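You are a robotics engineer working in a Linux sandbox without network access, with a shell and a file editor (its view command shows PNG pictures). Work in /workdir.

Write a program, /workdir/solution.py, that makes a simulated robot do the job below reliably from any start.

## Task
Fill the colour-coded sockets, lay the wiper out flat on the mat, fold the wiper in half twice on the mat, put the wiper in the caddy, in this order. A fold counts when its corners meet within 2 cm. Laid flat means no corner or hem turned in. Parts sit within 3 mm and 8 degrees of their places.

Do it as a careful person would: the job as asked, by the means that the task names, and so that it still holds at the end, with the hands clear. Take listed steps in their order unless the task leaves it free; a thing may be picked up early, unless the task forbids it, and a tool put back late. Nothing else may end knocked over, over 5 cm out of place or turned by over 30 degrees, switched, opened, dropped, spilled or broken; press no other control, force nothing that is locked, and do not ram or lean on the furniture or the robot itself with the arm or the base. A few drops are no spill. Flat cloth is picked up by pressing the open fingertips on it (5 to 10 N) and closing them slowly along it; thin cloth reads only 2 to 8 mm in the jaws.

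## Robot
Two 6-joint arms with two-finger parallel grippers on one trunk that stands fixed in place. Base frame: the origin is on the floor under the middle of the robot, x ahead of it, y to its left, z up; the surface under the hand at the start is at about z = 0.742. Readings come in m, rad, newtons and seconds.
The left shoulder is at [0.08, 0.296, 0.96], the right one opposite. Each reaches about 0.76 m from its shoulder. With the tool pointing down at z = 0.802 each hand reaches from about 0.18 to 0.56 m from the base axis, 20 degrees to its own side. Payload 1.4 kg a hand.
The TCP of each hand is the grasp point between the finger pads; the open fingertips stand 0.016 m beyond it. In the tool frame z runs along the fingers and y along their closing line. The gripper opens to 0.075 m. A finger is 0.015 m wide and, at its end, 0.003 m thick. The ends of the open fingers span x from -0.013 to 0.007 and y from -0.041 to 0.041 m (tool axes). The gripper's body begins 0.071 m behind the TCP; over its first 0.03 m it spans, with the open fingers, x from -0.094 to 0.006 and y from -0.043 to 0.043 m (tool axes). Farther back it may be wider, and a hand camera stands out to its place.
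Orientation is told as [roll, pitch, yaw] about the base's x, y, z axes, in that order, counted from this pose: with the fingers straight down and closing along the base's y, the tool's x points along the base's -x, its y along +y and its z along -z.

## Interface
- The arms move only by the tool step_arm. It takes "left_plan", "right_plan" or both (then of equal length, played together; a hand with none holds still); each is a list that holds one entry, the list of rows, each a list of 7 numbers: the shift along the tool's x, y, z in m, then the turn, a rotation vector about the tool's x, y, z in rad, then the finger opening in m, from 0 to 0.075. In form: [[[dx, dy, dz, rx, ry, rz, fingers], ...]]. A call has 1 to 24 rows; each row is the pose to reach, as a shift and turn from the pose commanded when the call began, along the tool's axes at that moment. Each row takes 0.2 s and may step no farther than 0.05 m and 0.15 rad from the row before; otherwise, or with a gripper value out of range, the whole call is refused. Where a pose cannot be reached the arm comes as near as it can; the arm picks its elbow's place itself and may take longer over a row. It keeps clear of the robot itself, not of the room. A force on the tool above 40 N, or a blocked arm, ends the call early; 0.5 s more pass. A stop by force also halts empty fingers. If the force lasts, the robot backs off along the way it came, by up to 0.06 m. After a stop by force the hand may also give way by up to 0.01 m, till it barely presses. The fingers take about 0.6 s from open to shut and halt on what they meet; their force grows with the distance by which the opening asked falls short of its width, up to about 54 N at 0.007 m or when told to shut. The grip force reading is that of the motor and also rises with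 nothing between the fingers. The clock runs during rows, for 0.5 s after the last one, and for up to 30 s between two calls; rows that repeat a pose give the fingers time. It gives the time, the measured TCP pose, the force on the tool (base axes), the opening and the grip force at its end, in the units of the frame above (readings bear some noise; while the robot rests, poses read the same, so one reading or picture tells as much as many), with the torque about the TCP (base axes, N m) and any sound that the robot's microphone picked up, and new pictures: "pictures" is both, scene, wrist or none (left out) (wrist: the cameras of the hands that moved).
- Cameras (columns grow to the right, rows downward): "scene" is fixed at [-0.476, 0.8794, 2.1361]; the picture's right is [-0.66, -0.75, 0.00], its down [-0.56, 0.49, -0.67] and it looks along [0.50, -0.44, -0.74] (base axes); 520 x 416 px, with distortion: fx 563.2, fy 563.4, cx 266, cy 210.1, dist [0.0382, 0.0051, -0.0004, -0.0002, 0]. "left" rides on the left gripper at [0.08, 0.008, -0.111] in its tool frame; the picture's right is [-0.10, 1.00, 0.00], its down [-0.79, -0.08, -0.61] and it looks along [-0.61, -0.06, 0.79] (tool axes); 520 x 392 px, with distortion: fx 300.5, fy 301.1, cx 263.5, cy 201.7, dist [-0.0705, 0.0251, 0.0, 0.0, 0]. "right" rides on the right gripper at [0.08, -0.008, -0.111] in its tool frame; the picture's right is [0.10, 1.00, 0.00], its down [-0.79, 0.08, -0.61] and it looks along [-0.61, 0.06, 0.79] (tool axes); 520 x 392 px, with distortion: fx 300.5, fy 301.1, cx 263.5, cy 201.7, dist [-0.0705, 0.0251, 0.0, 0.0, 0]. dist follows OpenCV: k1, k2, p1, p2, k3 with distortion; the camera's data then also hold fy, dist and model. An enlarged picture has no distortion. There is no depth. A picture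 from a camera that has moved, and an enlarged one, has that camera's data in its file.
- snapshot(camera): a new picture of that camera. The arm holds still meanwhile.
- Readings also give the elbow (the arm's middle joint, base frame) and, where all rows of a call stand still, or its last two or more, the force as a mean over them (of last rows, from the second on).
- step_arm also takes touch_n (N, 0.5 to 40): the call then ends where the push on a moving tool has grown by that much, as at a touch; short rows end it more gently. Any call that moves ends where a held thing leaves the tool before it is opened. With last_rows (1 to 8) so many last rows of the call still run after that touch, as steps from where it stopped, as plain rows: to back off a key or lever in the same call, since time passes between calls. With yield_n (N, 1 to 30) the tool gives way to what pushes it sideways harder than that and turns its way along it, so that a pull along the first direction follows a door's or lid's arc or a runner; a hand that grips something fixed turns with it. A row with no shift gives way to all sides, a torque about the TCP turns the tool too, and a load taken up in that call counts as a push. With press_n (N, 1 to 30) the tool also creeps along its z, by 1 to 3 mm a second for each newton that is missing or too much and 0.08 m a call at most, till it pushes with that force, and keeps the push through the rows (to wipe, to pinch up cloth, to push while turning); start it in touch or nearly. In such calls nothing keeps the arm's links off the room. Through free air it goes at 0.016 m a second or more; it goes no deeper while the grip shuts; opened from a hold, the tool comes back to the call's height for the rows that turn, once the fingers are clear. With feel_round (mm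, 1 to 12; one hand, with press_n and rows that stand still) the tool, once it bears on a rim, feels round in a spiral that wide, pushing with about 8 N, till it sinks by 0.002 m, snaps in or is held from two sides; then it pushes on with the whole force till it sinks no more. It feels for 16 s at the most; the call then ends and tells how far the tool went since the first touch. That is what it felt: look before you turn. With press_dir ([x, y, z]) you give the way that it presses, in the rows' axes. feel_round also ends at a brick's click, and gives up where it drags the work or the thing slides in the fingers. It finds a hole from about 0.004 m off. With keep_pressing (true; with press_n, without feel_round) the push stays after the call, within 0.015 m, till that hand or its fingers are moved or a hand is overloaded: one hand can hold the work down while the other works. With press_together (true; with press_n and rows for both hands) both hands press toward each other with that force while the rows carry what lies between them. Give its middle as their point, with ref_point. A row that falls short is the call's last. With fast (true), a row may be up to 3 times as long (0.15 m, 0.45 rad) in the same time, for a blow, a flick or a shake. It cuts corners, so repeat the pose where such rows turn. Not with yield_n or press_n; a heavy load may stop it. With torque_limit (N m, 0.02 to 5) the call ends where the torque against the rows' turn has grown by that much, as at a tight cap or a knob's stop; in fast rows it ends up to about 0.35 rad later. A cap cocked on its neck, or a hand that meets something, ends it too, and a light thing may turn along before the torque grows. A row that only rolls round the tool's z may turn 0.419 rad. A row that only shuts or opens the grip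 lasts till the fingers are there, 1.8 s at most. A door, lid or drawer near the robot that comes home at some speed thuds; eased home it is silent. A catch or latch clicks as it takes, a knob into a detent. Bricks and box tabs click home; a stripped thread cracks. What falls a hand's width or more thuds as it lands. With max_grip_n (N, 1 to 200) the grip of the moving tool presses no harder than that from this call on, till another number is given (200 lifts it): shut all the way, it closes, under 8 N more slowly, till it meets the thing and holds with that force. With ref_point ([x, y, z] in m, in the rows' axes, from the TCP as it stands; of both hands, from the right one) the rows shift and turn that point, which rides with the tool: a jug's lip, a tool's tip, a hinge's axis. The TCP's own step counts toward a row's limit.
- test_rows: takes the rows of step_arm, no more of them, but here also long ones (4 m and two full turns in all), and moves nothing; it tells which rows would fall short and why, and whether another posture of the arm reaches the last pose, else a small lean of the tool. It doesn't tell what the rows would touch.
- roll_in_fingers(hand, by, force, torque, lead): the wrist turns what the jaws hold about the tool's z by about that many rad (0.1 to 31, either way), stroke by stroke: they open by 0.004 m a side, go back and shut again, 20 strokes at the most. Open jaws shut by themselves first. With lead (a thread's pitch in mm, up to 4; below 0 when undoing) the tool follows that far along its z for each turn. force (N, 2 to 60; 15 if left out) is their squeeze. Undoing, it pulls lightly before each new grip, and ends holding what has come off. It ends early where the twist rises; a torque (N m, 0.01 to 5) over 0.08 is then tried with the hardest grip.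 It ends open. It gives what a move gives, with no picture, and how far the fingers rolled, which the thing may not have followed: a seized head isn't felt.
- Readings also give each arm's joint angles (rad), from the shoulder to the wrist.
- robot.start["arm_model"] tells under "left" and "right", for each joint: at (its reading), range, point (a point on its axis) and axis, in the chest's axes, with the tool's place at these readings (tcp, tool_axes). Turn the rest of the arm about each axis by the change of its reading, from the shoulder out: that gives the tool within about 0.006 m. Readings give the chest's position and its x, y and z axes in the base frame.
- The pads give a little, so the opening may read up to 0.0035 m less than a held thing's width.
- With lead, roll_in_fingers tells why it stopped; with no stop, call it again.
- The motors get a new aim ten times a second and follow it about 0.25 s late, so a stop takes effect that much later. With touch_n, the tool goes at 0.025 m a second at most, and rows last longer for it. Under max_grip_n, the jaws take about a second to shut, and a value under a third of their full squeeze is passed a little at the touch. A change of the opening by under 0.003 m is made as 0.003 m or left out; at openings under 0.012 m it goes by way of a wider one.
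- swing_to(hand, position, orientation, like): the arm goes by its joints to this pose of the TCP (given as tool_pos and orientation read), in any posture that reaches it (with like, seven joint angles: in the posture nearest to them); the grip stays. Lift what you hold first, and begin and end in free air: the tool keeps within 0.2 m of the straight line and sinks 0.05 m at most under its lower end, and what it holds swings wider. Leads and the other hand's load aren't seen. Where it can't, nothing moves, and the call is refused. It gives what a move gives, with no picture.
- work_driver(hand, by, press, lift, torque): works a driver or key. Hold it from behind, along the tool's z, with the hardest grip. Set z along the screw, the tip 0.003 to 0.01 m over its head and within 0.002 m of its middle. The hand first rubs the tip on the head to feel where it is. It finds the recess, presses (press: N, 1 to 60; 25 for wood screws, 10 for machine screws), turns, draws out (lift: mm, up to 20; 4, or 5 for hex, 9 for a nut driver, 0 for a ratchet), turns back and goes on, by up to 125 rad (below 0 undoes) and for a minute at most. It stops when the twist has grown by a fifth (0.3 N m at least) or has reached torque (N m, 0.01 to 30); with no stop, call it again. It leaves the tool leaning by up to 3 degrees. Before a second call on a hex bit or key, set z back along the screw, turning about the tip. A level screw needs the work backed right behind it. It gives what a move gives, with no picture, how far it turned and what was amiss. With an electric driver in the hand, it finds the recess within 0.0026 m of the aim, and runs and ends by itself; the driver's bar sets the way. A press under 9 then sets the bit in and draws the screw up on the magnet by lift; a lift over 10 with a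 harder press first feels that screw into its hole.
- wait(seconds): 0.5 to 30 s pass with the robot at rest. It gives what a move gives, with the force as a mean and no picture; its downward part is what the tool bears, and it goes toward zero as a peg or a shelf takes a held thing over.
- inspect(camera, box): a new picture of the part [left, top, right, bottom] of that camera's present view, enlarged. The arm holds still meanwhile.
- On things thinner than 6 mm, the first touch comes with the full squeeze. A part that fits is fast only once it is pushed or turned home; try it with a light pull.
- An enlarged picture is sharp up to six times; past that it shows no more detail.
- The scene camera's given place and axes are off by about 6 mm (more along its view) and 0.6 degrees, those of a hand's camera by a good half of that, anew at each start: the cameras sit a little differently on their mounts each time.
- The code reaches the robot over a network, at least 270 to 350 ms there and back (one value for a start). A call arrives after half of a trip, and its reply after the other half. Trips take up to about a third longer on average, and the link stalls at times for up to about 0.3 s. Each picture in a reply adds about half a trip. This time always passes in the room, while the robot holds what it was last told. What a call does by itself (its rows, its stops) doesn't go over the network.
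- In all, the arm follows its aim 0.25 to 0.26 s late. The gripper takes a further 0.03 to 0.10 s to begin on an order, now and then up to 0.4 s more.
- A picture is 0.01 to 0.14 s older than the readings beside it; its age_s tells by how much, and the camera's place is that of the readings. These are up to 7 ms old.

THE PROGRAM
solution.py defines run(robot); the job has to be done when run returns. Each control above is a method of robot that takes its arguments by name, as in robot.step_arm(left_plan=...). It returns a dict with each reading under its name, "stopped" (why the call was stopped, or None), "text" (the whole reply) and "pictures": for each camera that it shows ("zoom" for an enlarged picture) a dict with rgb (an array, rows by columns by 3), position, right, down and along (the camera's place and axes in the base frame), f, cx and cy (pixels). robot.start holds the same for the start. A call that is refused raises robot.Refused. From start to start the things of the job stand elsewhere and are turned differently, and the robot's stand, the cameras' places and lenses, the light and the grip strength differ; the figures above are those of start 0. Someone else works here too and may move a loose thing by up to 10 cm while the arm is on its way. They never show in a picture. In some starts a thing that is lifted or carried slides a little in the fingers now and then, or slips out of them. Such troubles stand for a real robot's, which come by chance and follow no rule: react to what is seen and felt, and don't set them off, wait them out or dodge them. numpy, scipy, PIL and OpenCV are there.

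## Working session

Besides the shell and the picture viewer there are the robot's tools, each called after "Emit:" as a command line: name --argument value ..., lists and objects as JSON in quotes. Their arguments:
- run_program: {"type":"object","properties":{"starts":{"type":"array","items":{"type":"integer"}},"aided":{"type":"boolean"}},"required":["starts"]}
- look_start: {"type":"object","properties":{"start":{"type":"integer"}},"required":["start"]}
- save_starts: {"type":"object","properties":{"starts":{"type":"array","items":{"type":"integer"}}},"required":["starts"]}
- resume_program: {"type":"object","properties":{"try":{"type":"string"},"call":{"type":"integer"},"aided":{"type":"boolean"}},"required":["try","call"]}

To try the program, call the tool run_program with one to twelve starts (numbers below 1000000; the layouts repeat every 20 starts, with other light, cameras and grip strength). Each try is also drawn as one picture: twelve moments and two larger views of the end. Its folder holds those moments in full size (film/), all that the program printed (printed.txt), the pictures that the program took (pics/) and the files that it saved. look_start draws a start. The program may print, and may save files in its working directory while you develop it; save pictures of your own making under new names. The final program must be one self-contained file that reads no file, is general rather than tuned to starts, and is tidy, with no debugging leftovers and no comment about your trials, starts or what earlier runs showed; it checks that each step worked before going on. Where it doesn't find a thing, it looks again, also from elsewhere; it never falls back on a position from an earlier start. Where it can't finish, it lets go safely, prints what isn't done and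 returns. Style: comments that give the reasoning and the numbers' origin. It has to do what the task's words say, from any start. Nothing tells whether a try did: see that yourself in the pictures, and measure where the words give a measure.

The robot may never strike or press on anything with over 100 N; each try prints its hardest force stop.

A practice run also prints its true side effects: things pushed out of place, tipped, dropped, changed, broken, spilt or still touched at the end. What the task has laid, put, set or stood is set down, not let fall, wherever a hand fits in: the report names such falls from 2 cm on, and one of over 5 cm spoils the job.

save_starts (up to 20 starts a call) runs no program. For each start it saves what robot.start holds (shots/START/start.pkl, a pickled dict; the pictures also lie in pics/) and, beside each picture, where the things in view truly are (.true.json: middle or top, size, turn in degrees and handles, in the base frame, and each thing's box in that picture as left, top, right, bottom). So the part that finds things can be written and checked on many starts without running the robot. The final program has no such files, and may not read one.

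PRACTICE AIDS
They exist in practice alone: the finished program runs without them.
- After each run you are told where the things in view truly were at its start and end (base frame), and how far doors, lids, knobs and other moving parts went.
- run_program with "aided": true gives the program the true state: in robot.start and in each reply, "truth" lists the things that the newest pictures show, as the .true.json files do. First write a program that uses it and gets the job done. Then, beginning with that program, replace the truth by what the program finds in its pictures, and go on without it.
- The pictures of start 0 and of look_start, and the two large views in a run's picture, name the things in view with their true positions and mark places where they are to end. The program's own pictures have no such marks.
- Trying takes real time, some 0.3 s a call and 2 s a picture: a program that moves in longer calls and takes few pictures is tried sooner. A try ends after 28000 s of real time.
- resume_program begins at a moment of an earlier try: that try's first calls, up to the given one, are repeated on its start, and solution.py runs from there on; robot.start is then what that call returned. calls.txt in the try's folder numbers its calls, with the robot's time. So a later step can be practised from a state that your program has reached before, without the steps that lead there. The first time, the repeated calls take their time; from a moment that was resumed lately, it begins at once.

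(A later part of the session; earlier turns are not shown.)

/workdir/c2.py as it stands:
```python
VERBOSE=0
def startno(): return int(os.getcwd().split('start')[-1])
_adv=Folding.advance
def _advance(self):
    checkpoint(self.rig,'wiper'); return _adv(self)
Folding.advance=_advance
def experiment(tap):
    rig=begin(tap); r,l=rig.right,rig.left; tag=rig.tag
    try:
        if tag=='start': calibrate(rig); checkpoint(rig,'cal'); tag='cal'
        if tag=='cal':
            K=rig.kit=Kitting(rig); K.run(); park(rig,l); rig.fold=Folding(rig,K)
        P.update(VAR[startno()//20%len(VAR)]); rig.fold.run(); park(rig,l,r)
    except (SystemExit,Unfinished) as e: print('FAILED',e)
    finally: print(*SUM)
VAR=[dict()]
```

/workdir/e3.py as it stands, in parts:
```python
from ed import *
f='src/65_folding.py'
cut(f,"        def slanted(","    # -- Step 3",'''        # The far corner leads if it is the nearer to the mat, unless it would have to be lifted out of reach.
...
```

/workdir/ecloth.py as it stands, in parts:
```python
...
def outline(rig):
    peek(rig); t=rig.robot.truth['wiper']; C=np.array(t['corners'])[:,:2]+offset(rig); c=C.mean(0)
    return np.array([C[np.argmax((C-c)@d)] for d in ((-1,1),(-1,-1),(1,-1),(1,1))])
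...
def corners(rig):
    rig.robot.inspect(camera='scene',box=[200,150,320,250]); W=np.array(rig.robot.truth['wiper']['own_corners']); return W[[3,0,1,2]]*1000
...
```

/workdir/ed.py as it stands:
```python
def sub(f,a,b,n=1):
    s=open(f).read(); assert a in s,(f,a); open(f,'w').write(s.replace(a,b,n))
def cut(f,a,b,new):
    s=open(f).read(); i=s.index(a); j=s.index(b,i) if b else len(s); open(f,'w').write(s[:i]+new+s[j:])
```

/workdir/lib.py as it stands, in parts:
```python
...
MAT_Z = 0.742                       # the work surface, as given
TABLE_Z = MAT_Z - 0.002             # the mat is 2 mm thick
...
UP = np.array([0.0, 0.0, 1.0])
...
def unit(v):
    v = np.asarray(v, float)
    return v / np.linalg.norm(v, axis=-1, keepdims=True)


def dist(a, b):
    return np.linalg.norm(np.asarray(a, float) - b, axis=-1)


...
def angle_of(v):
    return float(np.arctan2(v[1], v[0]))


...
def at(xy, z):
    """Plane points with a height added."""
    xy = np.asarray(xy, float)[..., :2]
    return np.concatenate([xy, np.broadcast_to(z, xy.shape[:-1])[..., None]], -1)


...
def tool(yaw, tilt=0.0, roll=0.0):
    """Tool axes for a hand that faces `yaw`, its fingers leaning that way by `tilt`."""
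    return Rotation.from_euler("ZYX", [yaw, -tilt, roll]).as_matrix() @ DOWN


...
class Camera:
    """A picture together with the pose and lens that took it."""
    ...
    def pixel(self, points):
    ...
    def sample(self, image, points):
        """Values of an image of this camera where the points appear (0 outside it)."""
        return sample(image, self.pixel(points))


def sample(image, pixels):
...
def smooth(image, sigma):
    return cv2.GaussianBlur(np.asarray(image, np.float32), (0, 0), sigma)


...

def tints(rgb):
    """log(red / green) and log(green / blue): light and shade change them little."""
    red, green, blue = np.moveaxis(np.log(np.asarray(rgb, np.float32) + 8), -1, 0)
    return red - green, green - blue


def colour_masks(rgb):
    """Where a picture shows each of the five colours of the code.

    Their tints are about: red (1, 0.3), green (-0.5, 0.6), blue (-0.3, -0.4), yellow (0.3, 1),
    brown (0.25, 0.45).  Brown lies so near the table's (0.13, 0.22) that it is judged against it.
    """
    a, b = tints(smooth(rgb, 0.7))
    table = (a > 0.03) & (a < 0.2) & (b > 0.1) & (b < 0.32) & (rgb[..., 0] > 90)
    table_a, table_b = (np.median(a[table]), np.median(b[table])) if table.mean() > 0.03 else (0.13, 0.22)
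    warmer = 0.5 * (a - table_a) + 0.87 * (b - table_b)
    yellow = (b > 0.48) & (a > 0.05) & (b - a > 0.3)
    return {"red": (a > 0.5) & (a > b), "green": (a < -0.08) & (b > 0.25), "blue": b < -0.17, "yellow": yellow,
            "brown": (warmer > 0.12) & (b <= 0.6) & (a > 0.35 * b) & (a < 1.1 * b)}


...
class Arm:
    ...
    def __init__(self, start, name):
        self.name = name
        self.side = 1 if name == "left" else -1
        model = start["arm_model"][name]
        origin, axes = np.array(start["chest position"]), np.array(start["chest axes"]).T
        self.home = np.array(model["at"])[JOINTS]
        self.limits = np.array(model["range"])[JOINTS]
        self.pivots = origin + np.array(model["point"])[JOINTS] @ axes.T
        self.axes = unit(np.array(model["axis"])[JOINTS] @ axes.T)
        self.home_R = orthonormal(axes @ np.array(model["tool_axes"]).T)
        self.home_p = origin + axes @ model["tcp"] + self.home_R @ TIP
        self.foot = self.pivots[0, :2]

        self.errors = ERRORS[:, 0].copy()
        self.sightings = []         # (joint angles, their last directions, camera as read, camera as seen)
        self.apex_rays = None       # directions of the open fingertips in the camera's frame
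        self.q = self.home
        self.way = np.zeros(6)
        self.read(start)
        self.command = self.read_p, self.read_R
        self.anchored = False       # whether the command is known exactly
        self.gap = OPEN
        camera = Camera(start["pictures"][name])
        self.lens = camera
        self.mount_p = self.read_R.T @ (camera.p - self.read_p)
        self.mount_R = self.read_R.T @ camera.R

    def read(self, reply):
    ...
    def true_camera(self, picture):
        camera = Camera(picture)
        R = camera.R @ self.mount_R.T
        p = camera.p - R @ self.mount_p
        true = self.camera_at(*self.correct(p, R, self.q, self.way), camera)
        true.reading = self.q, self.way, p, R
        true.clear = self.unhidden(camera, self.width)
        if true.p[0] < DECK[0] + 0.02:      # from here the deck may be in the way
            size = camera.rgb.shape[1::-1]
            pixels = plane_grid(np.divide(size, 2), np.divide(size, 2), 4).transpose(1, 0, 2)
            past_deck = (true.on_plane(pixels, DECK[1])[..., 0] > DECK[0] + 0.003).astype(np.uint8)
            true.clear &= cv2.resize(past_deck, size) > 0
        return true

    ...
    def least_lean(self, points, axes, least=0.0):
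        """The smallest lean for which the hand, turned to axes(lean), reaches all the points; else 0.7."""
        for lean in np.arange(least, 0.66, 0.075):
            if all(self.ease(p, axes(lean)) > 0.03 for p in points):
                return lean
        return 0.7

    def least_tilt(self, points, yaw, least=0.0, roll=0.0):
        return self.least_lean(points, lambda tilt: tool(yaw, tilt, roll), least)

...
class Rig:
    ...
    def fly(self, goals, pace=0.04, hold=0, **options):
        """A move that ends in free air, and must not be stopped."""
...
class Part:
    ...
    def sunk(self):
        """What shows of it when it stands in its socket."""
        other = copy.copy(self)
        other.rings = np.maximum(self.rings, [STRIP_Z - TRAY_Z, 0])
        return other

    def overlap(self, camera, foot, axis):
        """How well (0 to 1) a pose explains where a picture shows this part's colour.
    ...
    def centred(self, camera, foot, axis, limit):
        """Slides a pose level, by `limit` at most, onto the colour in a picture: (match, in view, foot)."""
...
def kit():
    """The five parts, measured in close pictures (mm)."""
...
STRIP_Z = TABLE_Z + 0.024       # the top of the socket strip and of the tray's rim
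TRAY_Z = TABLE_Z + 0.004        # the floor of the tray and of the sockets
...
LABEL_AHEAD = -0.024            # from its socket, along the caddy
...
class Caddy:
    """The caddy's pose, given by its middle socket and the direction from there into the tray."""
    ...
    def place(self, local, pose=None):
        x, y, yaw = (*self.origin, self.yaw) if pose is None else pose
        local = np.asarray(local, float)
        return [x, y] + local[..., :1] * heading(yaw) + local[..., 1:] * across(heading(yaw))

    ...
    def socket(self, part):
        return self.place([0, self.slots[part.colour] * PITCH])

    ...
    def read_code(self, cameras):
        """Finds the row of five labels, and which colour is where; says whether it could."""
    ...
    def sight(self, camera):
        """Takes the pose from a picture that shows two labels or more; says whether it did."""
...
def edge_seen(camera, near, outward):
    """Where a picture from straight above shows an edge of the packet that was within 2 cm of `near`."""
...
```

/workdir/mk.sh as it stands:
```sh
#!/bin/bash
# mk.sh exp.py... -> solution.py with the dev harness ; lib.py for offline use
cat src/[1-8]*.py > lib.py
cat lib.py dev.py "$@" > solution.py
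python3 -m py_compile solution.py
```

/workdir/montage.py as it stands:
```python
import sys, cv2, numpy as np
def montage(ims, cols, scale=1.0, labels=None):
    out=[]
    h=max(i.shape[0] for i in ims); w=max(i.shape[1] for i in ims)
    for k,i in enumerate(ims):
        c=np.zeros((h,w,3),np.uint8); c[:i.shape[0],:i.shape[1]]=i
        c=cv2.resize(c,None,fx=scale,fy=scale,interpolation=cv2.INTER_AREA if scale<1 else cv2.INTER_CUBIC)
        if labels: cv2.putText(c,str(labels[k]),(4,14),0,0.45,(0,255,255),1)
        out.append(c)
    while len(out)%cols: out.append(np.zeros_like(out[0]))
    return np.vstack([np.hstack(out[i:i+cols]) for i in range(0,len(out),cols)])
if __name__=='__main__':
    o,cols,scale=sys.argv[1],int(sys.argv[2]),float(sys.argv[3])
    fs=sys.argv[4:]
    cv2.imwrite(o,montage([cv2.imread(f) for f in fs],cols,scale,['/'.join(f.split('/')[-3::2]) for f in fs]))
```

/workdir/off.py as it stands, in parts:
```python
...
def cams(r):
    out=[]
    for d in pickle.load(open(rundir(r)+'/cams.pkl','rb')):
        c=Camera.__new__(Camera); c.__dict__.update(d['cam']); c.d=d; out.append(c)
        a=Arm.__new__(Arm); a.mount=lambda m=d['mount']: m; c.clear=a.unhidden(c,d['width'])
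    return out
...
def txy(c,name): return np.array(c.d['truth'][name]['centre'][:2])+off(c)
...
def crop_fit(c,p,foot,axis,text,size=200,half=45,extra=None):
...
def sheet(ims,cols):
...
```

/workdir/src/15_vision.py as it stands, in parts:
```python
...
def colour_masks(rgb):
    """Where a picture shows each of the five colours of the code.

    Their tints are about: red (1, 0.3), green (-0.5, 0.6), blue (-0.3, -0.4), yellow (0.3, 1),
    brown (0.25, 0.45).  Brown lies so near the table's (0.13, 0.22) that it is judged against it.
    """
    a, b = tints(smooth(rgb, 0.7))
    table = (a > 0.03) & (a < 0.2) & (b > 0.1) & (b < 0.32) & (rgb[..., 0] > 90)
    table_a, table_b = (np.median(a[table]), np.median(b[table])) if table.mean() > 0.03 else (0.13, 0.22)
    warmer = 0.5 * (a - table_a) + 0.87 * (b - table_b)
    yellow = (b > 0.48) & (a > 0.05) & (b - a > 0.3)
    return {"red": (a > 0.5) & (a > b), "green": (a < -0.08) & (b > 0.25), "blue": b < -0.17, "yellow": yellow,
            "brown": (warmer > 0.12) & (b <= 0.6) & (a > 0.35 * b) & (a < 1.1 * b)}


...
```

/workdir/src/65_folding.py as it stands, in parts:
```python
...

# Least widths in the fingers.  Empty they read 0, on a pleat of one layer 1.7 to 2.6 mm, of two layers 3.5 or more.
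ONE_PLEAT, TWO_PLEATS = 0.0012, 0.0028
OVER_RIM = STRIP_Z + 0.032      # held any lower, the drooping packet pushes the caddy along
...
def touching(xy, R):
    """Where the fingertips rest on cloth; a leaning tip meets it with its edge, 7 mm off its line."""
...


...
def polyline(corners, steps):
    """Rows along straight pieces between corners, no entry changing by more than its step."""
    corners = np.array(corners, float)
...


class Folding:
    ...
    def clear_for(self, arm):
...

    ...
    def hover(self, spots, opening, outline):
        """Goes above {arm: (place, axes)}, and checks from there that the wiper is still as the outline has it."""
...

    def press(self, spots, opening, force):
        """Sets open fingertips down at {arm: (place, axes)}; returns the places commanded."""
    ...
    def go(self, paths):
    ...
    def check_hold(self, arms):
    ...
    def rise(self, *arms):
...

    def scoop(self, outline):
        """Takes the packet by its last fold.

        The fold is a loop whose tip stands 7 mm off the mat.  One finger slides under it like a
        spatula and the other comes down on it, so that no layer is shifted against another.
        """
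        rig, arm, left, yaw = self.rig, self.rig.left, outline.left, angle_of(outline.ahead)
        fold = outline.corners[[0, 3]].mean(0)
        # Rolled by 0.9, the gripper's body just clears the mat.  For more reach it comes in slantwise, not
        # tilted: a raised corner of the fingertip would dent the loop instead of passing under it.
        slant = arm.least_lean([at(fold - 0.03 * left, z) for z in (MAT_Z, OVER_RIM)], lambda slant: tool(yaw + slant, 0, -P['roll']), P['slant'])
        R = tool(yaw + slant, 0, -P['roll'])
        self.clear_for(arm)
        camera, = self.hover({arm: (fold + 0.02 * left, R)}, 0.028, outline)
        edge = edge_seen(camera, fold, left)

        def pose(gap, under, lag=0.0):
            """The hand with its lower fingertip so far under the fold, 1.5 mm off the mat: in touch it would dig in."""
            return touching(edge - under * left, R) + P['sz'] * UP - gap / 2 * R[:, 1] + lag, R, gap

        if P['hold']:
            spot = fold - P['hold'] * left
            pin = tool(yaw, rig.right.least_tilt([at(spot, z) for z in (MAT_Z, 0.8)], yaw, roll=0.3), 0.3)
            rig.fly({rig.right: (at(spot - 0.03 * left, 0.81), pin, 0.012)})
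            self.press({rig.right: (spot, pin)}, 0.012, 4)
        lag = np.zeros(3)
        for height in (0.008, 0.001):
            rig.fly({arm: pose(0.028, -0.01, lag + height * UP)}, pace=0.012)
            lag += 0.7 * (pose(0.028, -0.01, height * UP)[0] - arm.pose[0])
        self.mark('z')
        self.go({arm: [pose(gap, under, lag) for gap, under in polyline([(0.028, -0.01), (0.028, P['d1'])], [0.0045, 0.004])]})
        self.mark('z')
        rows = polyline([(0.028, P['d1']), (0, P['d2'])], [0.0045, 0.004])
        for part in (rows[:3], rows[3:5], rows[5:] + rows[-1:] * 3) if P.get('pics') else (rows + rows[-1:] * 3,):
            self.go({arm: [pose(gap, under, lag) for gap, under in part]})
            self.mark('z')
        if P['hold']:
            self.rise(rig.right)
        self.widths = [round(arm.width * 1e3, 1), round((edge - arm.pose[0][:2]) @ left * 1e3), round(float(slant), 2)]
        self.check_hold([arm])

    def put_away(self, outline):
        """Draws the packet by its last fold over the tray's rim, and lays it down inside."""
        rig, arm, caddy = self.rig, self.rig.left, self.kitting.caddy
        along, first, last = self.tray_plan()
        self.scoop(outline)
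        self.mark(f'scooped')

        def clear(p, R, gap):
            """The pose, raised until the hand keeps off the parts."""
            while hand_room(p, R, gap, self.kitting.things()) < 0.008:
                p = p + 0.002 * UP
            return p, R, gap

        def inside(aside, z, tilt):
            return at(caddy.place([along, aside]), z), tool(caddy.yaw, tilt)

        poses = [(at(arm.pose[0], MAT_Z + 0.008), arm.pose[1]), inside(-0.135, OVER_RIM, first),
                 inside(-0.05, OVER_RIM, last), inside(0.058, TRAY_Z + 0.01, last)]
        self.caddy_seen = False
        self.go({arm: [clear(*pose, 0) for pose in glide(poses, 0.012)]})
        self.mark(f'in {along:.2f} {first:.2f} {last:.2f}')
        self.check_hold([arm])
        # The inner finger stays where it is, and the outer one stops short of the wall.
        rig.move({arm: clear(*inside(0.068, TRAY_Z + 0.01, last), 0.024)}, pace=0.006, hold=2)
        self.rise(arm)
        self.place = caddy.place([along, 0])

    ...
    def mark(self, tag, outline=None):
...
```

Emit:
resume_program --try "160_start28" --call 335 --aided true

```text
start 28: the program ran to its end; ended at 611 s after 38 calls; force stops 0; side effects: none; picture: runs/162_start28/film.png
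truly, at the start (base frame, m): oil dropper middle [0.349, 0.432, 0.782], turned 120.0 degrees; tip brush middle [0.327, 0.147, 0.776], turned -83.0 degrees; green gauge middle [0.431, 0.418, 0.773], turned 163.0 degrees; red gauge middle [0.324, 0.371, 0.773], turned 39.0 degrees; wax stick middle [0.345, 0.293, 0.771], turned -27.0 degrees; wiper middle [0.506, -0.387, 0.742], its own corners [[0.34, -0.255, 0.744], [0.339, -0.522, 0.742], [0.676, -0.524, 0.741], [0.674, -0.246, 0.743]], 99% lying open; mat top [0.52, -0.12, 0.742], turned -90.0 degrees; caddy top [0.588, 0.225, 0.744], turned -90.0 degrees; spares box lid flap middle [0.49, 0.805, 0.741], turned to 0.0 degrees (shut 90.0, open 0.0); spares box right lid wing middle [0.369, 0.904, 0.741], turned to 0.0 degrees (shut 90.0, open 0.0); caddy middle [0.56, 0.225, 0.752], turned -90.0 degrees
truly, at the end (base frame, m): oil dropper middle [0.429, 0.304, 0.786], turned 150.0 degrees; tip brush middle [0.429, 0.264, 0.78], turned -64.0 degrees; green gauge middle [0.427, 0.225, 0.776], turned 148.0 degrees; red gauge middle [0.428, 0.184, 0.776], turned 92.0 degrees; wax stick middle [0.428, 0.144, 0.774], turned -32.0 degrees; wiper middle [0.555, 0.212, 0.749], its own corners [[0.63, 0.161, 0.76], [0.634, 0.133, 0.745], [0.636, 0.146, 0.747], [0.63, 0.151, 0.758]], 26% lying open; mat top [0.52, -0.12, 0.742], turned -90.0 degrees; caddy top [0.588, 0.225, 0.744], turned -90.0 degrees; caddy middle [0.56, 0.225, 0.752], turned -90.0 degrees
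truly, parts that move: spares box lid flap turns from 90 (shut) to 0 (open) degrees: 0 at the start, 0 to 0 on the way, 0 at the end; spares box right lid wing turns from 90 (shut) to 0 (open) degrees: 0 at the start, 0 to 0 on the way, 0 at the end
variant 1
 P17(2,2,2|-1,-3,13|-5,-7,15) [2.7,20,0.22] in 0.13 0.30 0.17 cad0 P32(-13,1,2|-18,-5,13|-28,-6,15)
```

Emit:
resume_program --try "160_start28" --call 335 --aided true

```text
start 28: the program ran to its end; ended at 611 s after 38 calls; force stops 0; side effects: none; picture: runs/163_start28/film.png
truly, at the start (base frame, m): oil dropper middle [0.349, 0.432, 0.782], turned 120.0 degrees; tip brush middle [0.327, 0.147, 0.776], turned -83.0 degrees; green gauge middle [0.431, 0.418, 0.773], turned 163.0 degrees; red gauge middle [0.324, 0.371, 0.773], turned 39.0 degrees; wax stick middle [0.345, 0.293, 0.771], turned -27.0 degrees; wiper middle [0.506, -0.387, 0.742], its own corners [[0.34, -0.255, 0.744], [0.339, -0.522, 0.742], [0.676, -0.524, 0.741], [0.674, -0.246, 0.743]], 99% lying open; mat top [0.52, -0.12, 0.742], turned -90.0 degrees; caddy top [0.588, 0.225, 0.744], turned -90.0 degrees; spares box lid flap middle [0.49, 0.805, 0.741], turned to 0.0 degrees (shut 90.0, open 0.0); spares box right lid wing middle [0.369, 0.904, 0.741], turned to 0.0 degrees (shut 90.0, open 0.0); caddy middle [0.56, 0.225, 0.752], turned -90.0 degrees
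truly, at the end (base frame, m): oil dropper middle [0.429, 0.304, 0.786], turned 150.0 degrees; tip brush middle [0.429, 0.264, 0.78], turned -64.0 degrees; green gauge middle [0.427, 0.225, 0.776], turned 148.0 degrees; red gauge middle [0.428, 0.184, 0.776], turned 92.0 degrees; wax stick middle [0.428, 0.144, 0.774], turned -32.0 degrees; wiper middle [0.558, 0.234, 0.749], its own corners [[0.632, 0.176, 0.76], [0.635, 0.164, 0.745], [0.637, 0.165, 0.746], [0.633, 0.171, 0.758]], 25% lying open; mat top [0.52, -0.12, 0.742], turned -90.0 degrees; caddy top [0.588, 0.225, 0.744], turned -90.0 degrees; caddy middle [0.56, 0.225, 0.752], turned -90.0 degrees
truly, parts that move: spares box lid flap turns from 90 (shut) to 0 (open) degrees: 0 at the start, 0 to 0 on the way, 0 at the end; spares box right lid wing turns from 90 (shut) to 0 (open) degrees: 0 at the start, 0 to 0 on the way, 0 at the end
variant 2
 P17(2,2,2|-1,-3,13|-5,-7,15) [4.6,29,0.22] in 0.13 0.30 0.17 cad0 P19(-1,2,1|-7,-2,13|-12,-4,15)
```

```bash
cd /workdir; python3 - <<'E'
from off import *
from montage import montage
C=[(r,c) for r in ('161','162','163') for c in [c for c in cams(r) if c.d['zoom']][:5]]
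cv2.imwrite('tmp/a.png',montage([cv2.resize(np.ascontiguousarray(c.rgb[...,::-1]),(260,195),interpolation=cv2.INTER_AREA) for r,c in C],5,1.0,[f"{r} {c.d['n']} w{c.d['width']*1e3:.1f}" for r,c in C]))
E
```

```text
(no output)
```

View /workdir/tmp/a.png

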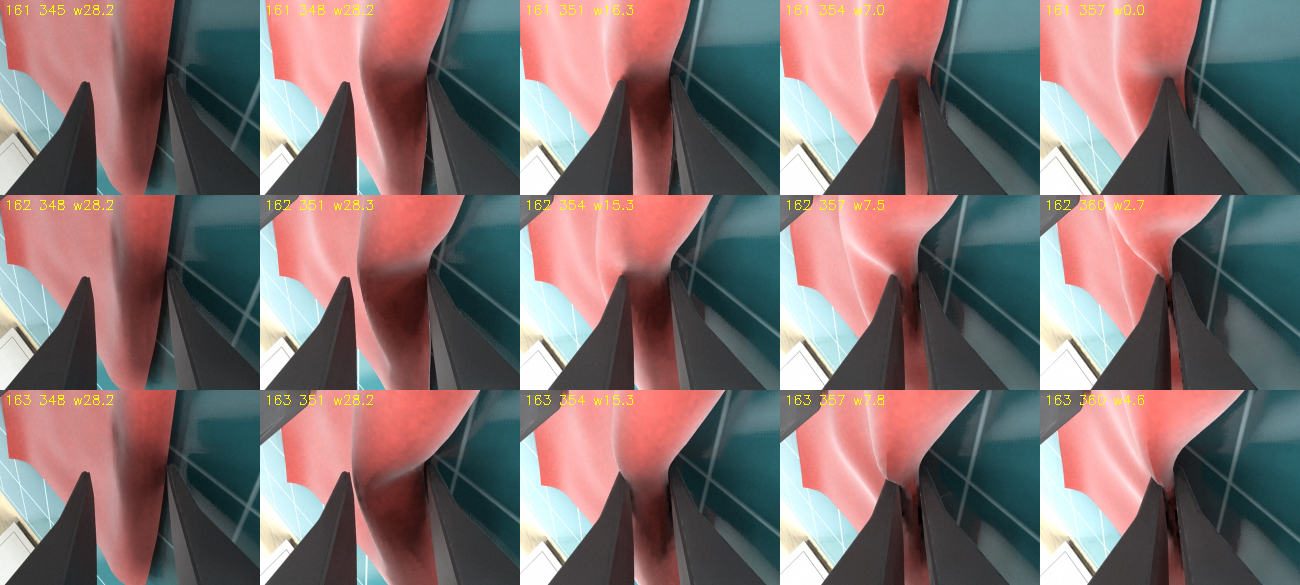

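```bash
cd /workdir; cat > e.py <<'E'
from ed import *
cut('src/65_folding.py','    def scoop(self, outline):','    def put_away(self, outline):','''    def scoop(self, outline):
        """Takes the packet by its last fold, while the other hand keeps it from sliding away.

        The fold is a loop whose tip stands 7 mm off the mat.  One finger slides under it like a
        spatula and the other comes down on it, so that no layer is shifted against another.
        """
        rig, arm, left, yaw = self.rig, self.rig.left, outline.left, angle_of(outline.ahead)
        fold = outline.corners[[0, 3]].mean(0)
        # Rolled by 0.9, the gripper's body just clears the mat.  For more reach it comes in slantwise, not
        # tilted: a raised corner of the fingertip would dent the loop instead of passing under it.
        slant = arm.least_lean([at(fold - 0.035 * left, z) for z in (MAT_Z, OVER_RIM)],
                               lambda slant: tool(yaw + slant, 0, -0.9))
        R = tool(yaw + slant, 0, -0.9)
        self.clear_for(arm)
        camera, = self.hover({arm: (fold + 0.02 * left, R)}, 0.028, outline)
        edge = edge_seen(camera, fold, left)
        spot = edge - 0.105 * left
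        leaning_away = tool(yaw, rig.right.least_tilt([at(spot, z) for z in (MAT_Z, 0.8)], yaw, roll=0.3), 0.3)
        rig.fly({rig.right: (at(spot - 0.03 * left, 0.81), leaning_away, 0.012)})
        self.press({rig.right: (spot, leaning_away)}, 0.012, 4)

        def pose(gap, under, lag):
            """The hand with its lower fingertip so far under the fold, 1.5 mm off the mat: in touch it would dig in."""
            return touching(edge - under * left, R) + 0.002 * UP - gap / 2 * R[:, 1] + lag, R, gap

        lag = np.zeros(3)
        for height in (0.008, 0.001):
            rig.fly({arm: pose(0.028, -0.01, lag + height * UP)}, pace=0.012)
            lag += 0.7 * (pose(0.028, -0.01, height * UP)[0] - arm.pose[0])
        # If only the outer loop is caught, the layers would be drawn apart; the fingers then go in deeper.
        last = 0.028, -0.01
        for under in (0.018, 0.028, 0.034):
            rows = polyline([last, (0.028, last[1]), (0.028, under), (0, under + 0.008)], [0.0045, 0.004])
            self.go({arm: [pose(gap, depth, lag) for gap, depth in rows + rows[-1:] * 3]})
            self.widths = [round(arm.width * 1e3, 1), round((edge - arm.pose[0][:2]) @ left * 1e3), round(float(slant), 2)]
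            self.mark('scooped')
            if arm.width > FOUR_LAYERS:
                break
            last = rows[-1]
        self.rise(rig.right)
        self.check_hold([arm])

''')
sub('src/65_folding.py','''        self.scoop(outline)
        self.mark(f'scooped')
''','''        self.scoop(outline)
''')
sub('src/65_folding.py','''# Least widths in the fingers.  Empty they read 0, on a pleat of one layer 1.7 to 2.6 mm, of two layers 3.5 or more.
ONE_PLEAT, TWO_PLEATS = 0.0012, 0.0028''','''# Least widths in the fingers.  Empty they read 0, and each layer of cloth adds about 1 mm.
TWO_LAYERS, THREE_LAYERS, FOUR_LAYERS = 0.0012, 0.0028, 0.0035''')
s=open('src/65_folding.py').read().replace('ONE_PLEAT','TWO_LAYERS').replace('TWO_PLEATS','THREE_LAYERS'); open('src/65_folding.py','w').write(s)
sub('src/65_folding.py','inside(0.058,','inside(0.055,'); sub('src/65_folding.py','inside(0.068,','inside(0.065,')
E
python3 e.py; ./mk.sh cdev.py c2.py; cat > t45.py <<'E'
from off import *
from montage import montage
d=sys.argv[1]; name=sys.argv[2]; a,b=int(sys.argv[3]),int(sys.argv[4])
A=cams(d); K=Caddy(); K.read_code([c for c in A if 38<=c.d['n']<=48 and not c.d['zoom']]); p=[p for p in kit() if p.name==name][0]
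ims=[]
for c in [c for c in A if a<=c.d['n']<=b and not c.d['zoom']][:10]:
    K.sight(c); foot=at(K.socket(p),TRAY_Z); m,v,_=p.sunk().overlap(c,foot,UP); pr=p.overlap(c,at(foot,STRIP_Z),UP)[0]
    ims.append(crop_fit(c,p.sunk(),foot,UP,'%d m%.2f v%.2f p%.2f'%(c.d['n'],m,v,pr),240,70))
    x=c.sample(smooth(c.rgb,.7),foot+[[-.008,0,.04],[0,0,.071]]); print(c.d['n'],x.round().tolist(),np.round(tints(x),2).tolist())
sheet(ims,5)
E
grep -n snapshot runs/160_start31/calls.txt | sed -n '12,32p' | cut -d: -f2 | tr '\n' ';'; python3 t45.py 160_start31 'tip brush' 125 175
```

```text
33 49.6 s snapshot;36 53.5 s snapshot;41 61.4 s snapshot;43 63.9 s snapshot;45 66.1 s snapshot;65 103.3 s snapshot;84 134.0 s snapshot;106 167.7 s snapshot;125 195.4 s snapshot;129 203.3 s snapshot;131 205.7 s snapshot;133 208.0 s snapshot;135 212.3 s snapshot;137 215.0 s snapshot;139 221.1 s snapshot;141 223.8 s snapshot;143 229.4 s snapshot;145 232.1 s snapshot;147 236.1 s snapshot;149 239.9 s snapshot;153 250.1 s snapshot;125 [[139.0, 118.0, 84.0], [147.0, 126.0, 67.0]] [[0.1599999964237213, 0.14000000059604645], [0.3100000023841858, 0.5799999833106995]]
129 [[136.0, 112.0, 73.0], [117.0, 112.0, 97.0]] [[0.18000000715255737, 0.03999999910593033], [0.38999998569488525, 0.14000000059604645]]
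131 [[145.0, 120.0, 80.0], [96.0, 78.0, 33.0]] [[0.18000000715255737, 0.1899999976158142], [0.3700000047683716, 0.75]]
133 [[157.0, 135.0, 96.0], [144.0, 124.0, 71.0]] [[0.14000000059604645, 0.14000000059604645], [0.3199999928474426, 0.5099999904632568]]
135 [[0.0, 0.0, 0.0], [0.0, 0.0, 0.0]] [[0.0, 0.0], [0.0, 0.0]]
137 [[0.0, 0.0, 0.0], [0.0, 0.0, 0.0]] [[0.0, 0.0], [0.0, 0.0]]
139 [[150.0, 122.0, 81.0], [135.0, 113.0, 51.0]] [[0.1899999976158142, 0.17000000178813934], [0.3799999952316284, 0.7099999785423279]]
141 [[0.0, 0.0, 0.0], [132.0, 111.0, 50.0]] [[0.0, 0.1599999964237213], [0.0, 0.7200000286102295]]
143 [[0.0, 0.0, 0.0], [0.0, 0.0, 0.0]] [[0.0, 0.0], [0.0, 0.0]]
145 [[0.0, 0.0, 0.0], [0.0, 0.0, 0.0]] [[0.0, 0.0], [0.0, 0.0]]
```

View /workdir/tmp/a.png

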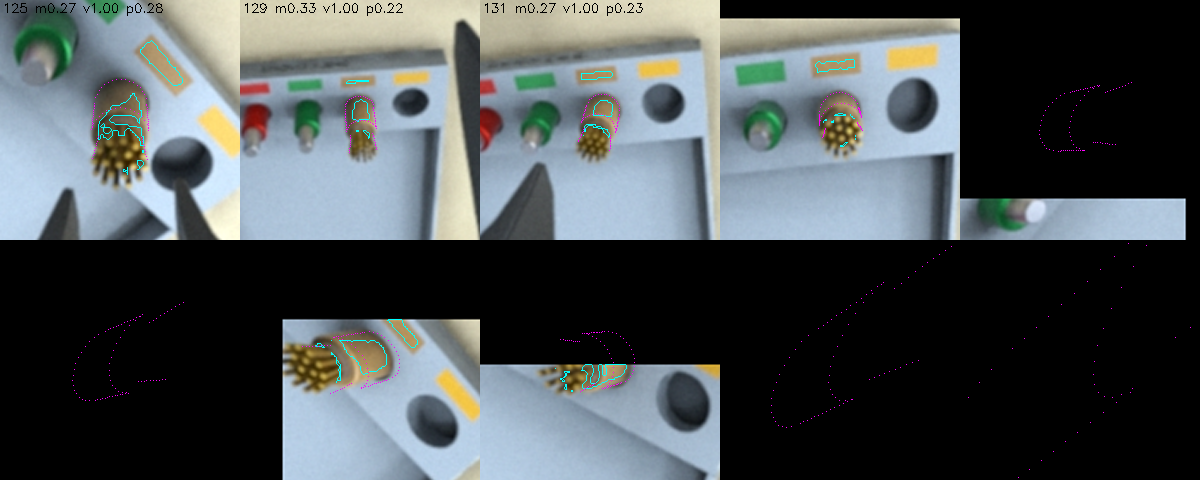

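```bash
cd /workdir; cat > t46.py <<'E'
from off import *
for d in sorted(glob.glob('runs/160_*')+glob.glob('runs/121_*')):
    A=cams(d); K=Caddy(); S=[c for c in A if c.d['arm']=='left' and not c.d['zoom'] and 38<=c.d['n']<=52][:3]
    if not K.read_code(S): print(d,'no'); continue
    c=S[1]; K.sight(c); f=lambda P3: np.median(c.sample(smooth(c.rgb,.7),P3).reshape(-1,3),0)
    strip=f(at(K.place([[0.018,y] for y in np.arange(-.09,.1,.02)]),STRIP_Z)); tab=f(at(K.place([[x,.14] for x in np.arange(-.03,.2,.02)]),TABLE_Z)); lab=f(at(K.place([[LABEL_AHEAD,.04+y] for y in (-.005,0,.005)]),STRIP_Z))
    a,b=tints(smooth(c.rgb,.7)); t=(a > 0.03) & (a < 0.2) & (b > 0.1) & (b < 0.32) & (c.rgb[..., 0] > 90)
    B=[]
    for c2 in S:
        x=txy(c2,'tip brush'); v=unit(c2.p[:2]-x)*.009
        if c2.inside(c2.pixel(at(x,.77)),20): B.append(np.median(c2.sample(smooth(c2.rgb,.7),np.array([at(x+v,z) for z in (.755,.765,.775)])),0))
    print(d[5:],'strip',np.round(tints(strip),2),'table',tab.round(),np.round(tints(tab),2),'est %.2f %.2f (%.2f)'%(np.median(a[t]),np.median(b[t]),t.mean()),'label',np.round(tints(lab),2),'brush',np.round(tints(np.mean(B,0)),2) if B else '')
E
python3 t46.py
```

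```text
121_start22 strip [-0.07 -0.04] table [220. 210. 175.] [0.04 0.17] est 0.06 0.19 (0.30) label [0.21 0.44] brush [0.2  0.41]
runs/121_start23 no
121_start26 strip [-0.03 -0.06] table [255. 245. 207.] [0.04 0.16] est 0.10 0.18 (0.17) label [0.28 0.46] brush [0.26 0.39]
121_start27 strip [-0.05 -0.01] table [211. 192. 150.] [0.09 0.23] est 0.09 0.24 (0.33) label [0.26 0.48] brush [0.25 0.5 ]
121_start30 strip [-0.09 -0.11] table [198. 189. 164.] [0.05 0.14] est 0.05 0.14 (0.14) label [0.2  0.37] brush [0.14 0.2 ]
121_start33 strip [-0.03 -0.03] table [221. 197. 159.] [0.11 0.21] est 0.11 0.20 (0.24) label [0.27 0.47] brush [0.28 0.49]
121_start34 strip [-0.05 -0.05] table [69. 68. 66.] [0.01 0.03] est 0.08 0.19 (0.22) label [0.21 0.4 ] brush [0.24 0.46]
121_start35 strip [-0.01 -0.04] table [230. 200. 162.] [0.13 0.2 ] est 0.13 0.21 (0.30) label [0.3  0.47] brush [0.3  0.46]
121_start36 strip [0.04 0.01] table [254. 246. 199.] [0.03 0.21] est 0.14 0.23 (0.20) label [0.32 0.49] brush [0.3  0.48]
121_start38 strip [-0.03 -0.01] table [213. 199. 163.] [0.06 0.19] est 0.08 0.21 (0.22) label [0.25 0.48] brush [0.25 0.49]
121_start39 strip [-0.03  0.  ] table [57. 56. 55.] [0.01 0.03] est 0.11 0.24 (0.24) label [0.28 0.53] brush [0.25 0.53]
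121_start58 strip [-0.09 -0.04] table [156. 151. 126.] [0.03 0.17] est 0.05 0.20 (0.20) label [0.21 0.47] brush [0.22 0.5 ]
160_start20 strip [-0.03 -0.05] table [247. 226. 187.] [0.08 0.18] est 0.09 0.19 (0.24) label [0.27 0.49] brush [0.27 0.41]
160_start21 strip [-0.06 -0.03] table [196. 181. 149.] [0.08 0.19] est 0.08 0.21 (0.15) label [0.23 0.45] brush [0.23 0.48]
160_start24 strip [-0.07 -0.08] table [191. 179. 151.] [0.06 0.17] est 0.07 0.17 (0.14) label [0.22 0.4 ] brush [0.25 0.47]
160_start25 strip [-0.02 -0.03] table [214. 192. 152.] [0.11 0.22] est 0.12 0.22 (0.26) label [0.3  0.48] brush [0.25 0.43]
160_start28 strip [-0.07 -0.06] table [247. 237. 201.] [0.04 0.16] est 0.06 0.18 (0.14) label [0.2  0.38] brush [0.22 0.46]
160_start29 strip [-0.05 -0.06] table [224. 208. 174.] [0.07 0.17] est 0.09 0.17 (0.31) label [0.25 0.47] brush [0.22 0.44]
160_start30 strip [-0.09 -0.11] table [198. 189. 165.] [0.05 0.13] est 0.05 0.14 (0.14) label [0.2  0.38] brush [0.13 0.2 ]
160_start31 strip [-0.12 -0.1 ] table [220. 217. 188.] [0.01 0.14] est 0.03 0.15 (0.04) label [0.17 0.41] brush [0.18 0.38]
160_start32 strip [-0.02 -0.01] table [223. 200. 157.] [0.1  0.23] est 0.11 0.23 (0.31) label [0.28 0.5 ] brush [0.27 0.43]
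160_start35 strip [-0.01 -0.04] table [229. 199. 162.] [0.14 0.2 ] est 0.13 0.21 (0.30) label [0.31 0.47] brush [0.3  0.46]
runs/160_start37 no
160_start38 strip [-0.04 -0.01] table [227. 212. 173.] [0.06 0.19] est 0.09 0.21 (0.22) label [0.25 0.48] brush [0.25 0.48]
```

```bash
cd /workdir; cat > e.py <<'E'
from ed import *
cut('src/15_vision.py','def colour_masks(rgb):','    yellow = ','''def colour_cast(rgb):
    """By how much the table's tints in a picture are off; None if too little of it shows, neither dark nor burnt out."""
    off = np.stack(tints(smooth(rgb, 1)[::4, ::4]), -1) - TABLE_TINTS
    table = (np.abs(off + 0.02) < [0.13, 0.11]).all(-1) & (rgb[::4, ::4, 0] > 90) & (rgb[::4, ::4, 0] < 245)
    return np.median(off[table], 0) if table.mean() > 0.04 else None


def without_cast(rgb, cast):
    return np.clip((rgb + 8.0) * np.exp([-cast[0], 0, cast[1]]) - 7.5, 0, 255).astype(np.uint8)


def colour_masks(rgb):
    """Where a picture shows each of the five colours of the code.

    Their tints are about: red (1, 0.3), green (-0.5, 0.6), blue (-0.3, -0.4), yellow (0.3, 1),
    brown (0.27, 0.48).  Brown lies so near the table's that it is judged against it.
    """
    a, b = tints(smooth(rgb, 0.7))
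    warmer = 0.5 * (a - TABLE_TINTS[0]) + 0.87 * (b - TABLE_TINTS[1])
''')
sub('src/15_vision.py','def tints(rgb):','TABLE_TINTS = np.array([0.11, 0.21])        # the wooden top, in light that shows the caddy as grey\n\n\ndef tints(rgb):')
sub('src/20_arm.py','''        camera = Camera(picture)
        R = camera.R @ self.mount_R.T
''','''        camera = Camera(picture)
        cast = colour_cast(camera.rgb)
        if cast is not None:
            self.casts.append(cast)
        camera.rgb = without_cast(camera.rgb, np.median(self.casts or [[0, 0]], 0))
        R = camera.R @ self.mount_R.T
''')
sub('src/20_arm.py','''        self.q = self.home
''','''        self.casts = []             # the colour cast of each picture that has shown the table
        self.q = self.home
''')
E
cp lib.py tmp/lib_old.py; python3 e.py; echo 'Arm.casts=[]' >> cdev.py; ./mk.sh cdev.py c2.py; cat > t46.py <<'E'
from off import *
import importlib.util,time
sp=importlib.util.spec_from_file_location('old','tmp/lib_old.py'); old=importlib.util.module_from_spec(sp); sp.loader.exec_module(old)
for d in sorted(glob.glob('runs/160_*')+glob.glob('runs/121_*')):
    A=[c for c in cams(d) if c.d['arm']=='left' and c.d['n']<175]; casts=[]
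    for c in A:
        k=colour_cast(c.rgb); c.raw=c.rgb
        if k is not None: casts.append(k)
        c.rgb=without_cast(c.rgb,np.median(casts or [[0,0]],0)); c.nc=len(casts)
    K=Caddy(); S=[c for c in A if not c.d['zoom'] and 38<=c.d['n']<=55][:3]
    if not K.read_code(S):
        S=[c for c in A if not c.d['zoom'] and abs(c.d['pose'][0][2]-.945)<.02 and c.d['pose'][0][1]>.25][:3]
        if not K.read_code(S): print(d,'no'); continue
    c=S[1]; K.sight(c); f=lambda P3: np.median(c.sample(smooth(c.rgb,.7),P3).reshape(-1,3),0)
    strip=f(at(K.place([[0.018,y] for y in np.arange(-.09,.1,.02)]),STRIP_Z)); lab=f(at(K.place([[LABEL_AHEAD,.04+y] for y in (-.005,0,.005)]),STRIP_Z))
    p=kit()[3]; res=[]
    for c2 in A:
        t=c2.d['truth']['tip brush']; x=txy(c2,'tip brush')
        if c2.d['zoom'] or c2.d['n']<38 or not c2.inside(c2.pixel(at(x,.77)),25): continue
        seated=dist(x,K.socket(p))<.006
        if not seated and t['centre'][2]>.778: continue
        q,foot=(p.sunk(),at(K.socket(p),TRAY_Z)) if seated else (p,at(x,TABLE_Z)); r=[]
        for masks in (old.colour_masks(c2.raw),colour_masks(c2.rgb)):
            c2.colours=masks; r.append(q.centred(c2,foot,UP,.005)[0])
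        res.append([seated,*r])
    res=np.array(res); s=res[:,0]>0
    print(d[5:],S[0].nc,'cast',np.round(np.median(casts,0),2),'sd',np.round(np.std(casts,0),2),'strip',np.round(tints(strip),2),'label',np.round(tints(lab),2),'free',np.round(np.median(res[~s,1:],0),2) if (~s).any() else '','seated',np.round(np.median(res[s,1:],0),2) if s.any() else '')
E
python3 t46.py
```

```text
121_start22 7 cast [-0.05 -0.02] sd [0.   0.01] strip [-0.03 -0.03] label [0.26 0.45] free [0.87 0.86] seated [0.72 0.69]
121_start23 8 cast [-0.01 -0.  ] sd [0.01 0.01] strip [-0.02 -0.02] label [0.28 0.5 ] free [0.9  0.87] seated [0.78 0.73]
121_start26 7 cast [-0.01 -0.05] sd [0.01 0.01] strip [-0.03 -0.03] label [0.27 0.48] free [0.88 0.86] seated [0.73 0.69]
121_start27 7 cast [-0.02  0.03] sd [0.   0.01] strip [-0.03 -0.03] label [0.28 0.45] free [0.89 0.92] seated 
121_start30 5 cast [-0.07 -0.09] sd [0.   0.01] strip [-0.03 -0.03] label [0.26 0.46] free [0.83 0.83] seated [0.65 0.66]
121_start33 6 cast [-0.   -0.01] sd [0.01 0.01] strip [-0.04 -0.04] label [0.27 0.47] free [0.93 0.93] seated [0.75 0.74]
121_start34 6 cast [-0.03 -0.03] sd [0.01 0.01] strip [-0.02 -0.02] label [0.24 0.42] free [0.86 0.86] seated [0.7  0.67]
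121_start35 6 cast [ 0.02 -0.01] sd [0.   0.01] strip [-0.03 -0.03] label [0.28 0.47] free [0.84 0.84] seated [0.61 0.55]
121_start36 7 cast [0.06 0.02] sd [0.   0.01] strip [-0.02 -0.02] label [0.26 0.47] free [0.94 0.93] seated 
121_start38 6 cast [-0.01  0.01] sd [0.01 0.01] strip [-0.02 -0.02] label [0.26 0.48] free [0.87 0.87] seated [0.69 0.65]
121_start39 6 cast [0.   0.03] sd [0.01 0.02] strip [-0.03 -0.03] label [0.29 0.5 ] free [0.95 0.95] seated [0.72 0.69]
121_start58 6 cast [-0.06 -0.  ] sd [0.01 0.01] strip [-0.03 -0.04] label [0.27 0.47] free [0.93 0.93] seated [0.7  0.68]
160_start20 7 cast [-0.01 -0.03] sd [0.01 0.01] strip [-0.03 -0.04] label [0.27 0.5 ] free [0.83 0.82] seated [0.64 0.61]
160_start21 6 cast [-0.03 -0.  ] sd [0.   0.01] strip [-0.03 -0.04] label [0.26 0.45] free [0.93 0.89] seated [0.69 0.67]
160_start24 6 cast [-0.05 -0.06] sd [0.   0.01] strip [-0.03 -0.03] label [0.26 0.45] free [0.86 0.86] seated 
160_start25 6 cast [0.01 0.  ] sd [0.   0.01] strip [-0.03 -0.04] label [0.29 0.47] free [0.85 0.84] seated [0.56 0.54]
160_start28 7 cast [-0.04 -0.04] sd [0.01 0.01] strip [-0.03 -0.03] label [0.24 0.41] free [0.91 0.91] seated [0.59 0.6 ]
160_start29 6 cast [-0.02 -0.05] sd [0.01 0.01] strip [-0.02 -0.03] label [0.27 0.51] free [0.92 0.92] seated [0.72 0.71]
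160_start30 5 cast [-0.07 -0.09] sd [0.   0.01] strip [-0.03 -0.03] label [0.26 0.45] free [0.84 0.83] seated [0.67 0.67]
160_start31 6 cast [-0.09 -0.08] sd [0.   0.01] strip [-0.03 -0.02] label [0.26 0.48] free [0.75 0.86] seated [0.28 0.65]
160_start32 7 cast [0.   0.01] sd [0.01 0.01] strip [-0.03 -0.04] label [0.27 0.48] free [0.83 0.83] seated [0.62 0.62]
160_start35 6 cast [ 0.02 -0.01] sd [0.   0.01] strip [-0.04 -0.03] label [0.28 0.47] free [0.83 0.83] seated [0.65 0.61]
160_start37 7 cast [0.07 0.05] sd [0.02 0.04] strip [0. 0.] label [0. 0.] free [0.42 0.44] seated [0.7  0.69]
160_start38 6 cast [-0.01  0.01] sd [0.01 0.01] strip [-0.03 -0.02] label [0.26 0.47] free [0.86 0.86] seated [0.72 0.63]
```

```bash
cd /workdir; sed -i 's/warmer > 0.12/warmer > 0.1/' src/15_vision.py; ./mk.sh cdev.py c2.py; python3 t46.py | cut -d' ' -f1,12- | sed 's/.*\(start[0-9]*\).*free/\1 free/' | paste - - ; python3 - <<'E'
from off import *
from montage import montage
A=[c for c in cams('160_start37') if c.d['arm']=='left' and c.d['n']<100]; ims=[];lab=[]
for c in A:
    k=colour_cast(c.rgb); print(c.d['n'],int(c.d['zoom']),None if k is None else np.round(k,2),end='; ')
    if not c.d['zoom'] and c.d['n']>35 and len(ims)<6:
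        off_=np.stack(tints(smooth(c.rgb,1)),-1)-TABLE_TINTS; t=(np.abs(off_+.02)<[.13,.11]).all(-1)&(c.rgb[...,0]>90)&(c.rgb[...,0]<245)
        im=c.rgb.copy(); im[t&(np.indices(t.shape).sum(0)%4==0)]=(0,0,255); ims.append(np.ascontiguousarray(im[...,::-1])); lab.append(str(c.d['n']))
cv2.imwrite('tmp/a.png',montage(ims,3,.7,lab))
E
```

```text
start22 free [0.87 0.9 ] seated [0.72 0.73]	start23 free [0.9  0.87] seated [0.78 0.78]
start26 free [0.88 0.89] seated [0.73 0.74]	start27 free [0.89 0.94] seated 
start30 free [0.83 0.85] seated [0.65 0.72]	start33 free [0.93 0.93] seated [0.75 0.76]
start34 free [0.86 0.88] seated [0.7 0.7]	start35 free [0.84 0.87] seated [0.61 0.61]
start36 free [0.94 0.95] seated 	start38 free [0.87 0.91] seated [0.69 0.71]
start39 free [0.95 0.97] seated [0.72 0.73]	start58 free [0.93 0.95] seated [0.7  0.71]
start20 free [0.83 0.84] seated [0.64 0.64]	start21 free [0.93 0.94] seated [0.69 0.72]
start24 free [0.86 0.89] seated 	start25 free [0.85 0.87] seated [0.56 0.61]
start28 free [0.91 0.93] seated [0.59 0.65]	start29 free [0.92 0.95] seated [0.72 0.76]
start30 free [0.84 0.85] seated [0.67 0.71]	start31 free [0.75 0.9 ] seated [0.28 0.69]
start32 free [0.83 0.87] seated [0.62 0.66]	start35 free [0.83 0.88] seated [0.65 0.66]
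start37 free [0.42 0.46] seated [0.7  0.73]	start38 free [0.86 0.92] seated [0.72 0.68]
23 0 [0.07 0.04]; 25 0 [-0.   -0.09]; 27 0 [ 0.02 -0.02]; 28 1 None; 30 0 None; 31 1 None; 33 0 [0.07 0.03]; 34 1 [0.08 0.06]; 36 0 [0.06 0.04]; 37 1 None; 39 0 [ 0.   -0.09]; 40 1 None; 42 0 [0.07 0.06]; 43 1 None; 47 0 [0.06 0.05]; 49 0 [0.07 0.06]; 51 0 [0.06 0.05]; 54 1 [0.07 0.06]; 61 1 [0.08 0.07]; 64 1 [0.08 0.07]; 72 0 [0.06 0.04]; 76 1 [0.07 0.06]; 82 1 [0.08 0.06]; 85 1 [0.08 0.06]; 94 0 [0.07 0.05]; 97 1 [0.07 0.06]; 
```

View /workdir/tmp/a.png

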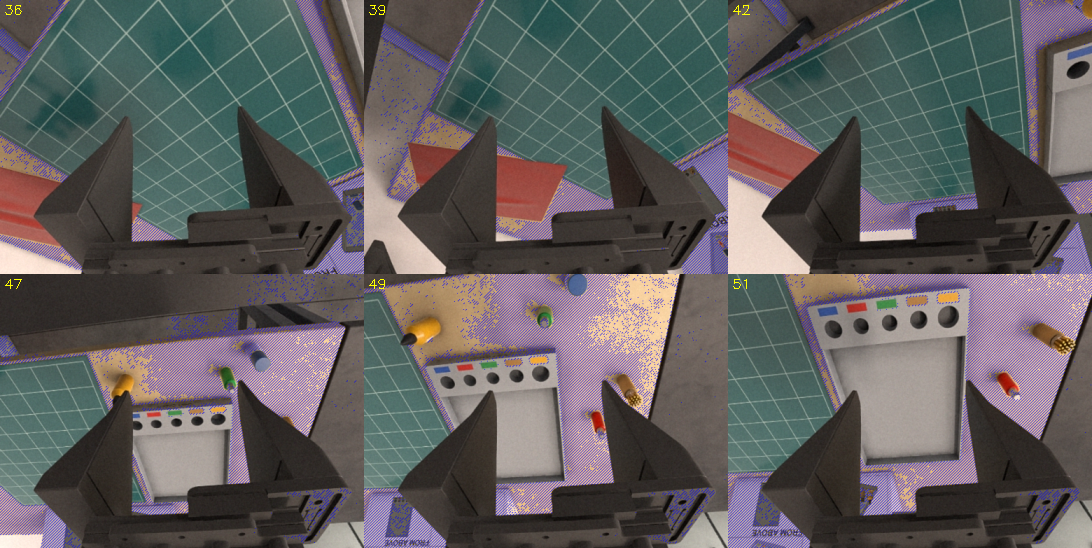

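```bash
cd /workdir; sed -i 's/np.abs(off + 0.02) < \[0.13, 0.11\]/np.abs(off) < [0.15, 0.13]/' src/15_vision.py; ./mk.sh cdev.py c2.py; python3 - <<'E'
from off import *
from montage import montage
A=[c for c in cams('160_start24') if c.d['arm']=='left' and 110<c.d['n']<300 and c.d['zoom']]; ims=[];lab=[]
for c in A[:30]:
    t=c.d['truth']['tip brush']; p,R=c.d['pose']
    ims.append(cv2.resize(np.ascontiguousarray(c.rgb[...,::-1]),(208,156),interpolation=cv2.INTER_AREA)); lab.append('%d w%.1f t%s h%.0f'%(c.d['n'],c.d['width']*1e3,t.get('tilt'),(p[2]-t['centre'][2])*1e3))
cv2.imwrite('tmp/a.png',montage(ims,6,1,lab))
E
```

```text
(no output)
```

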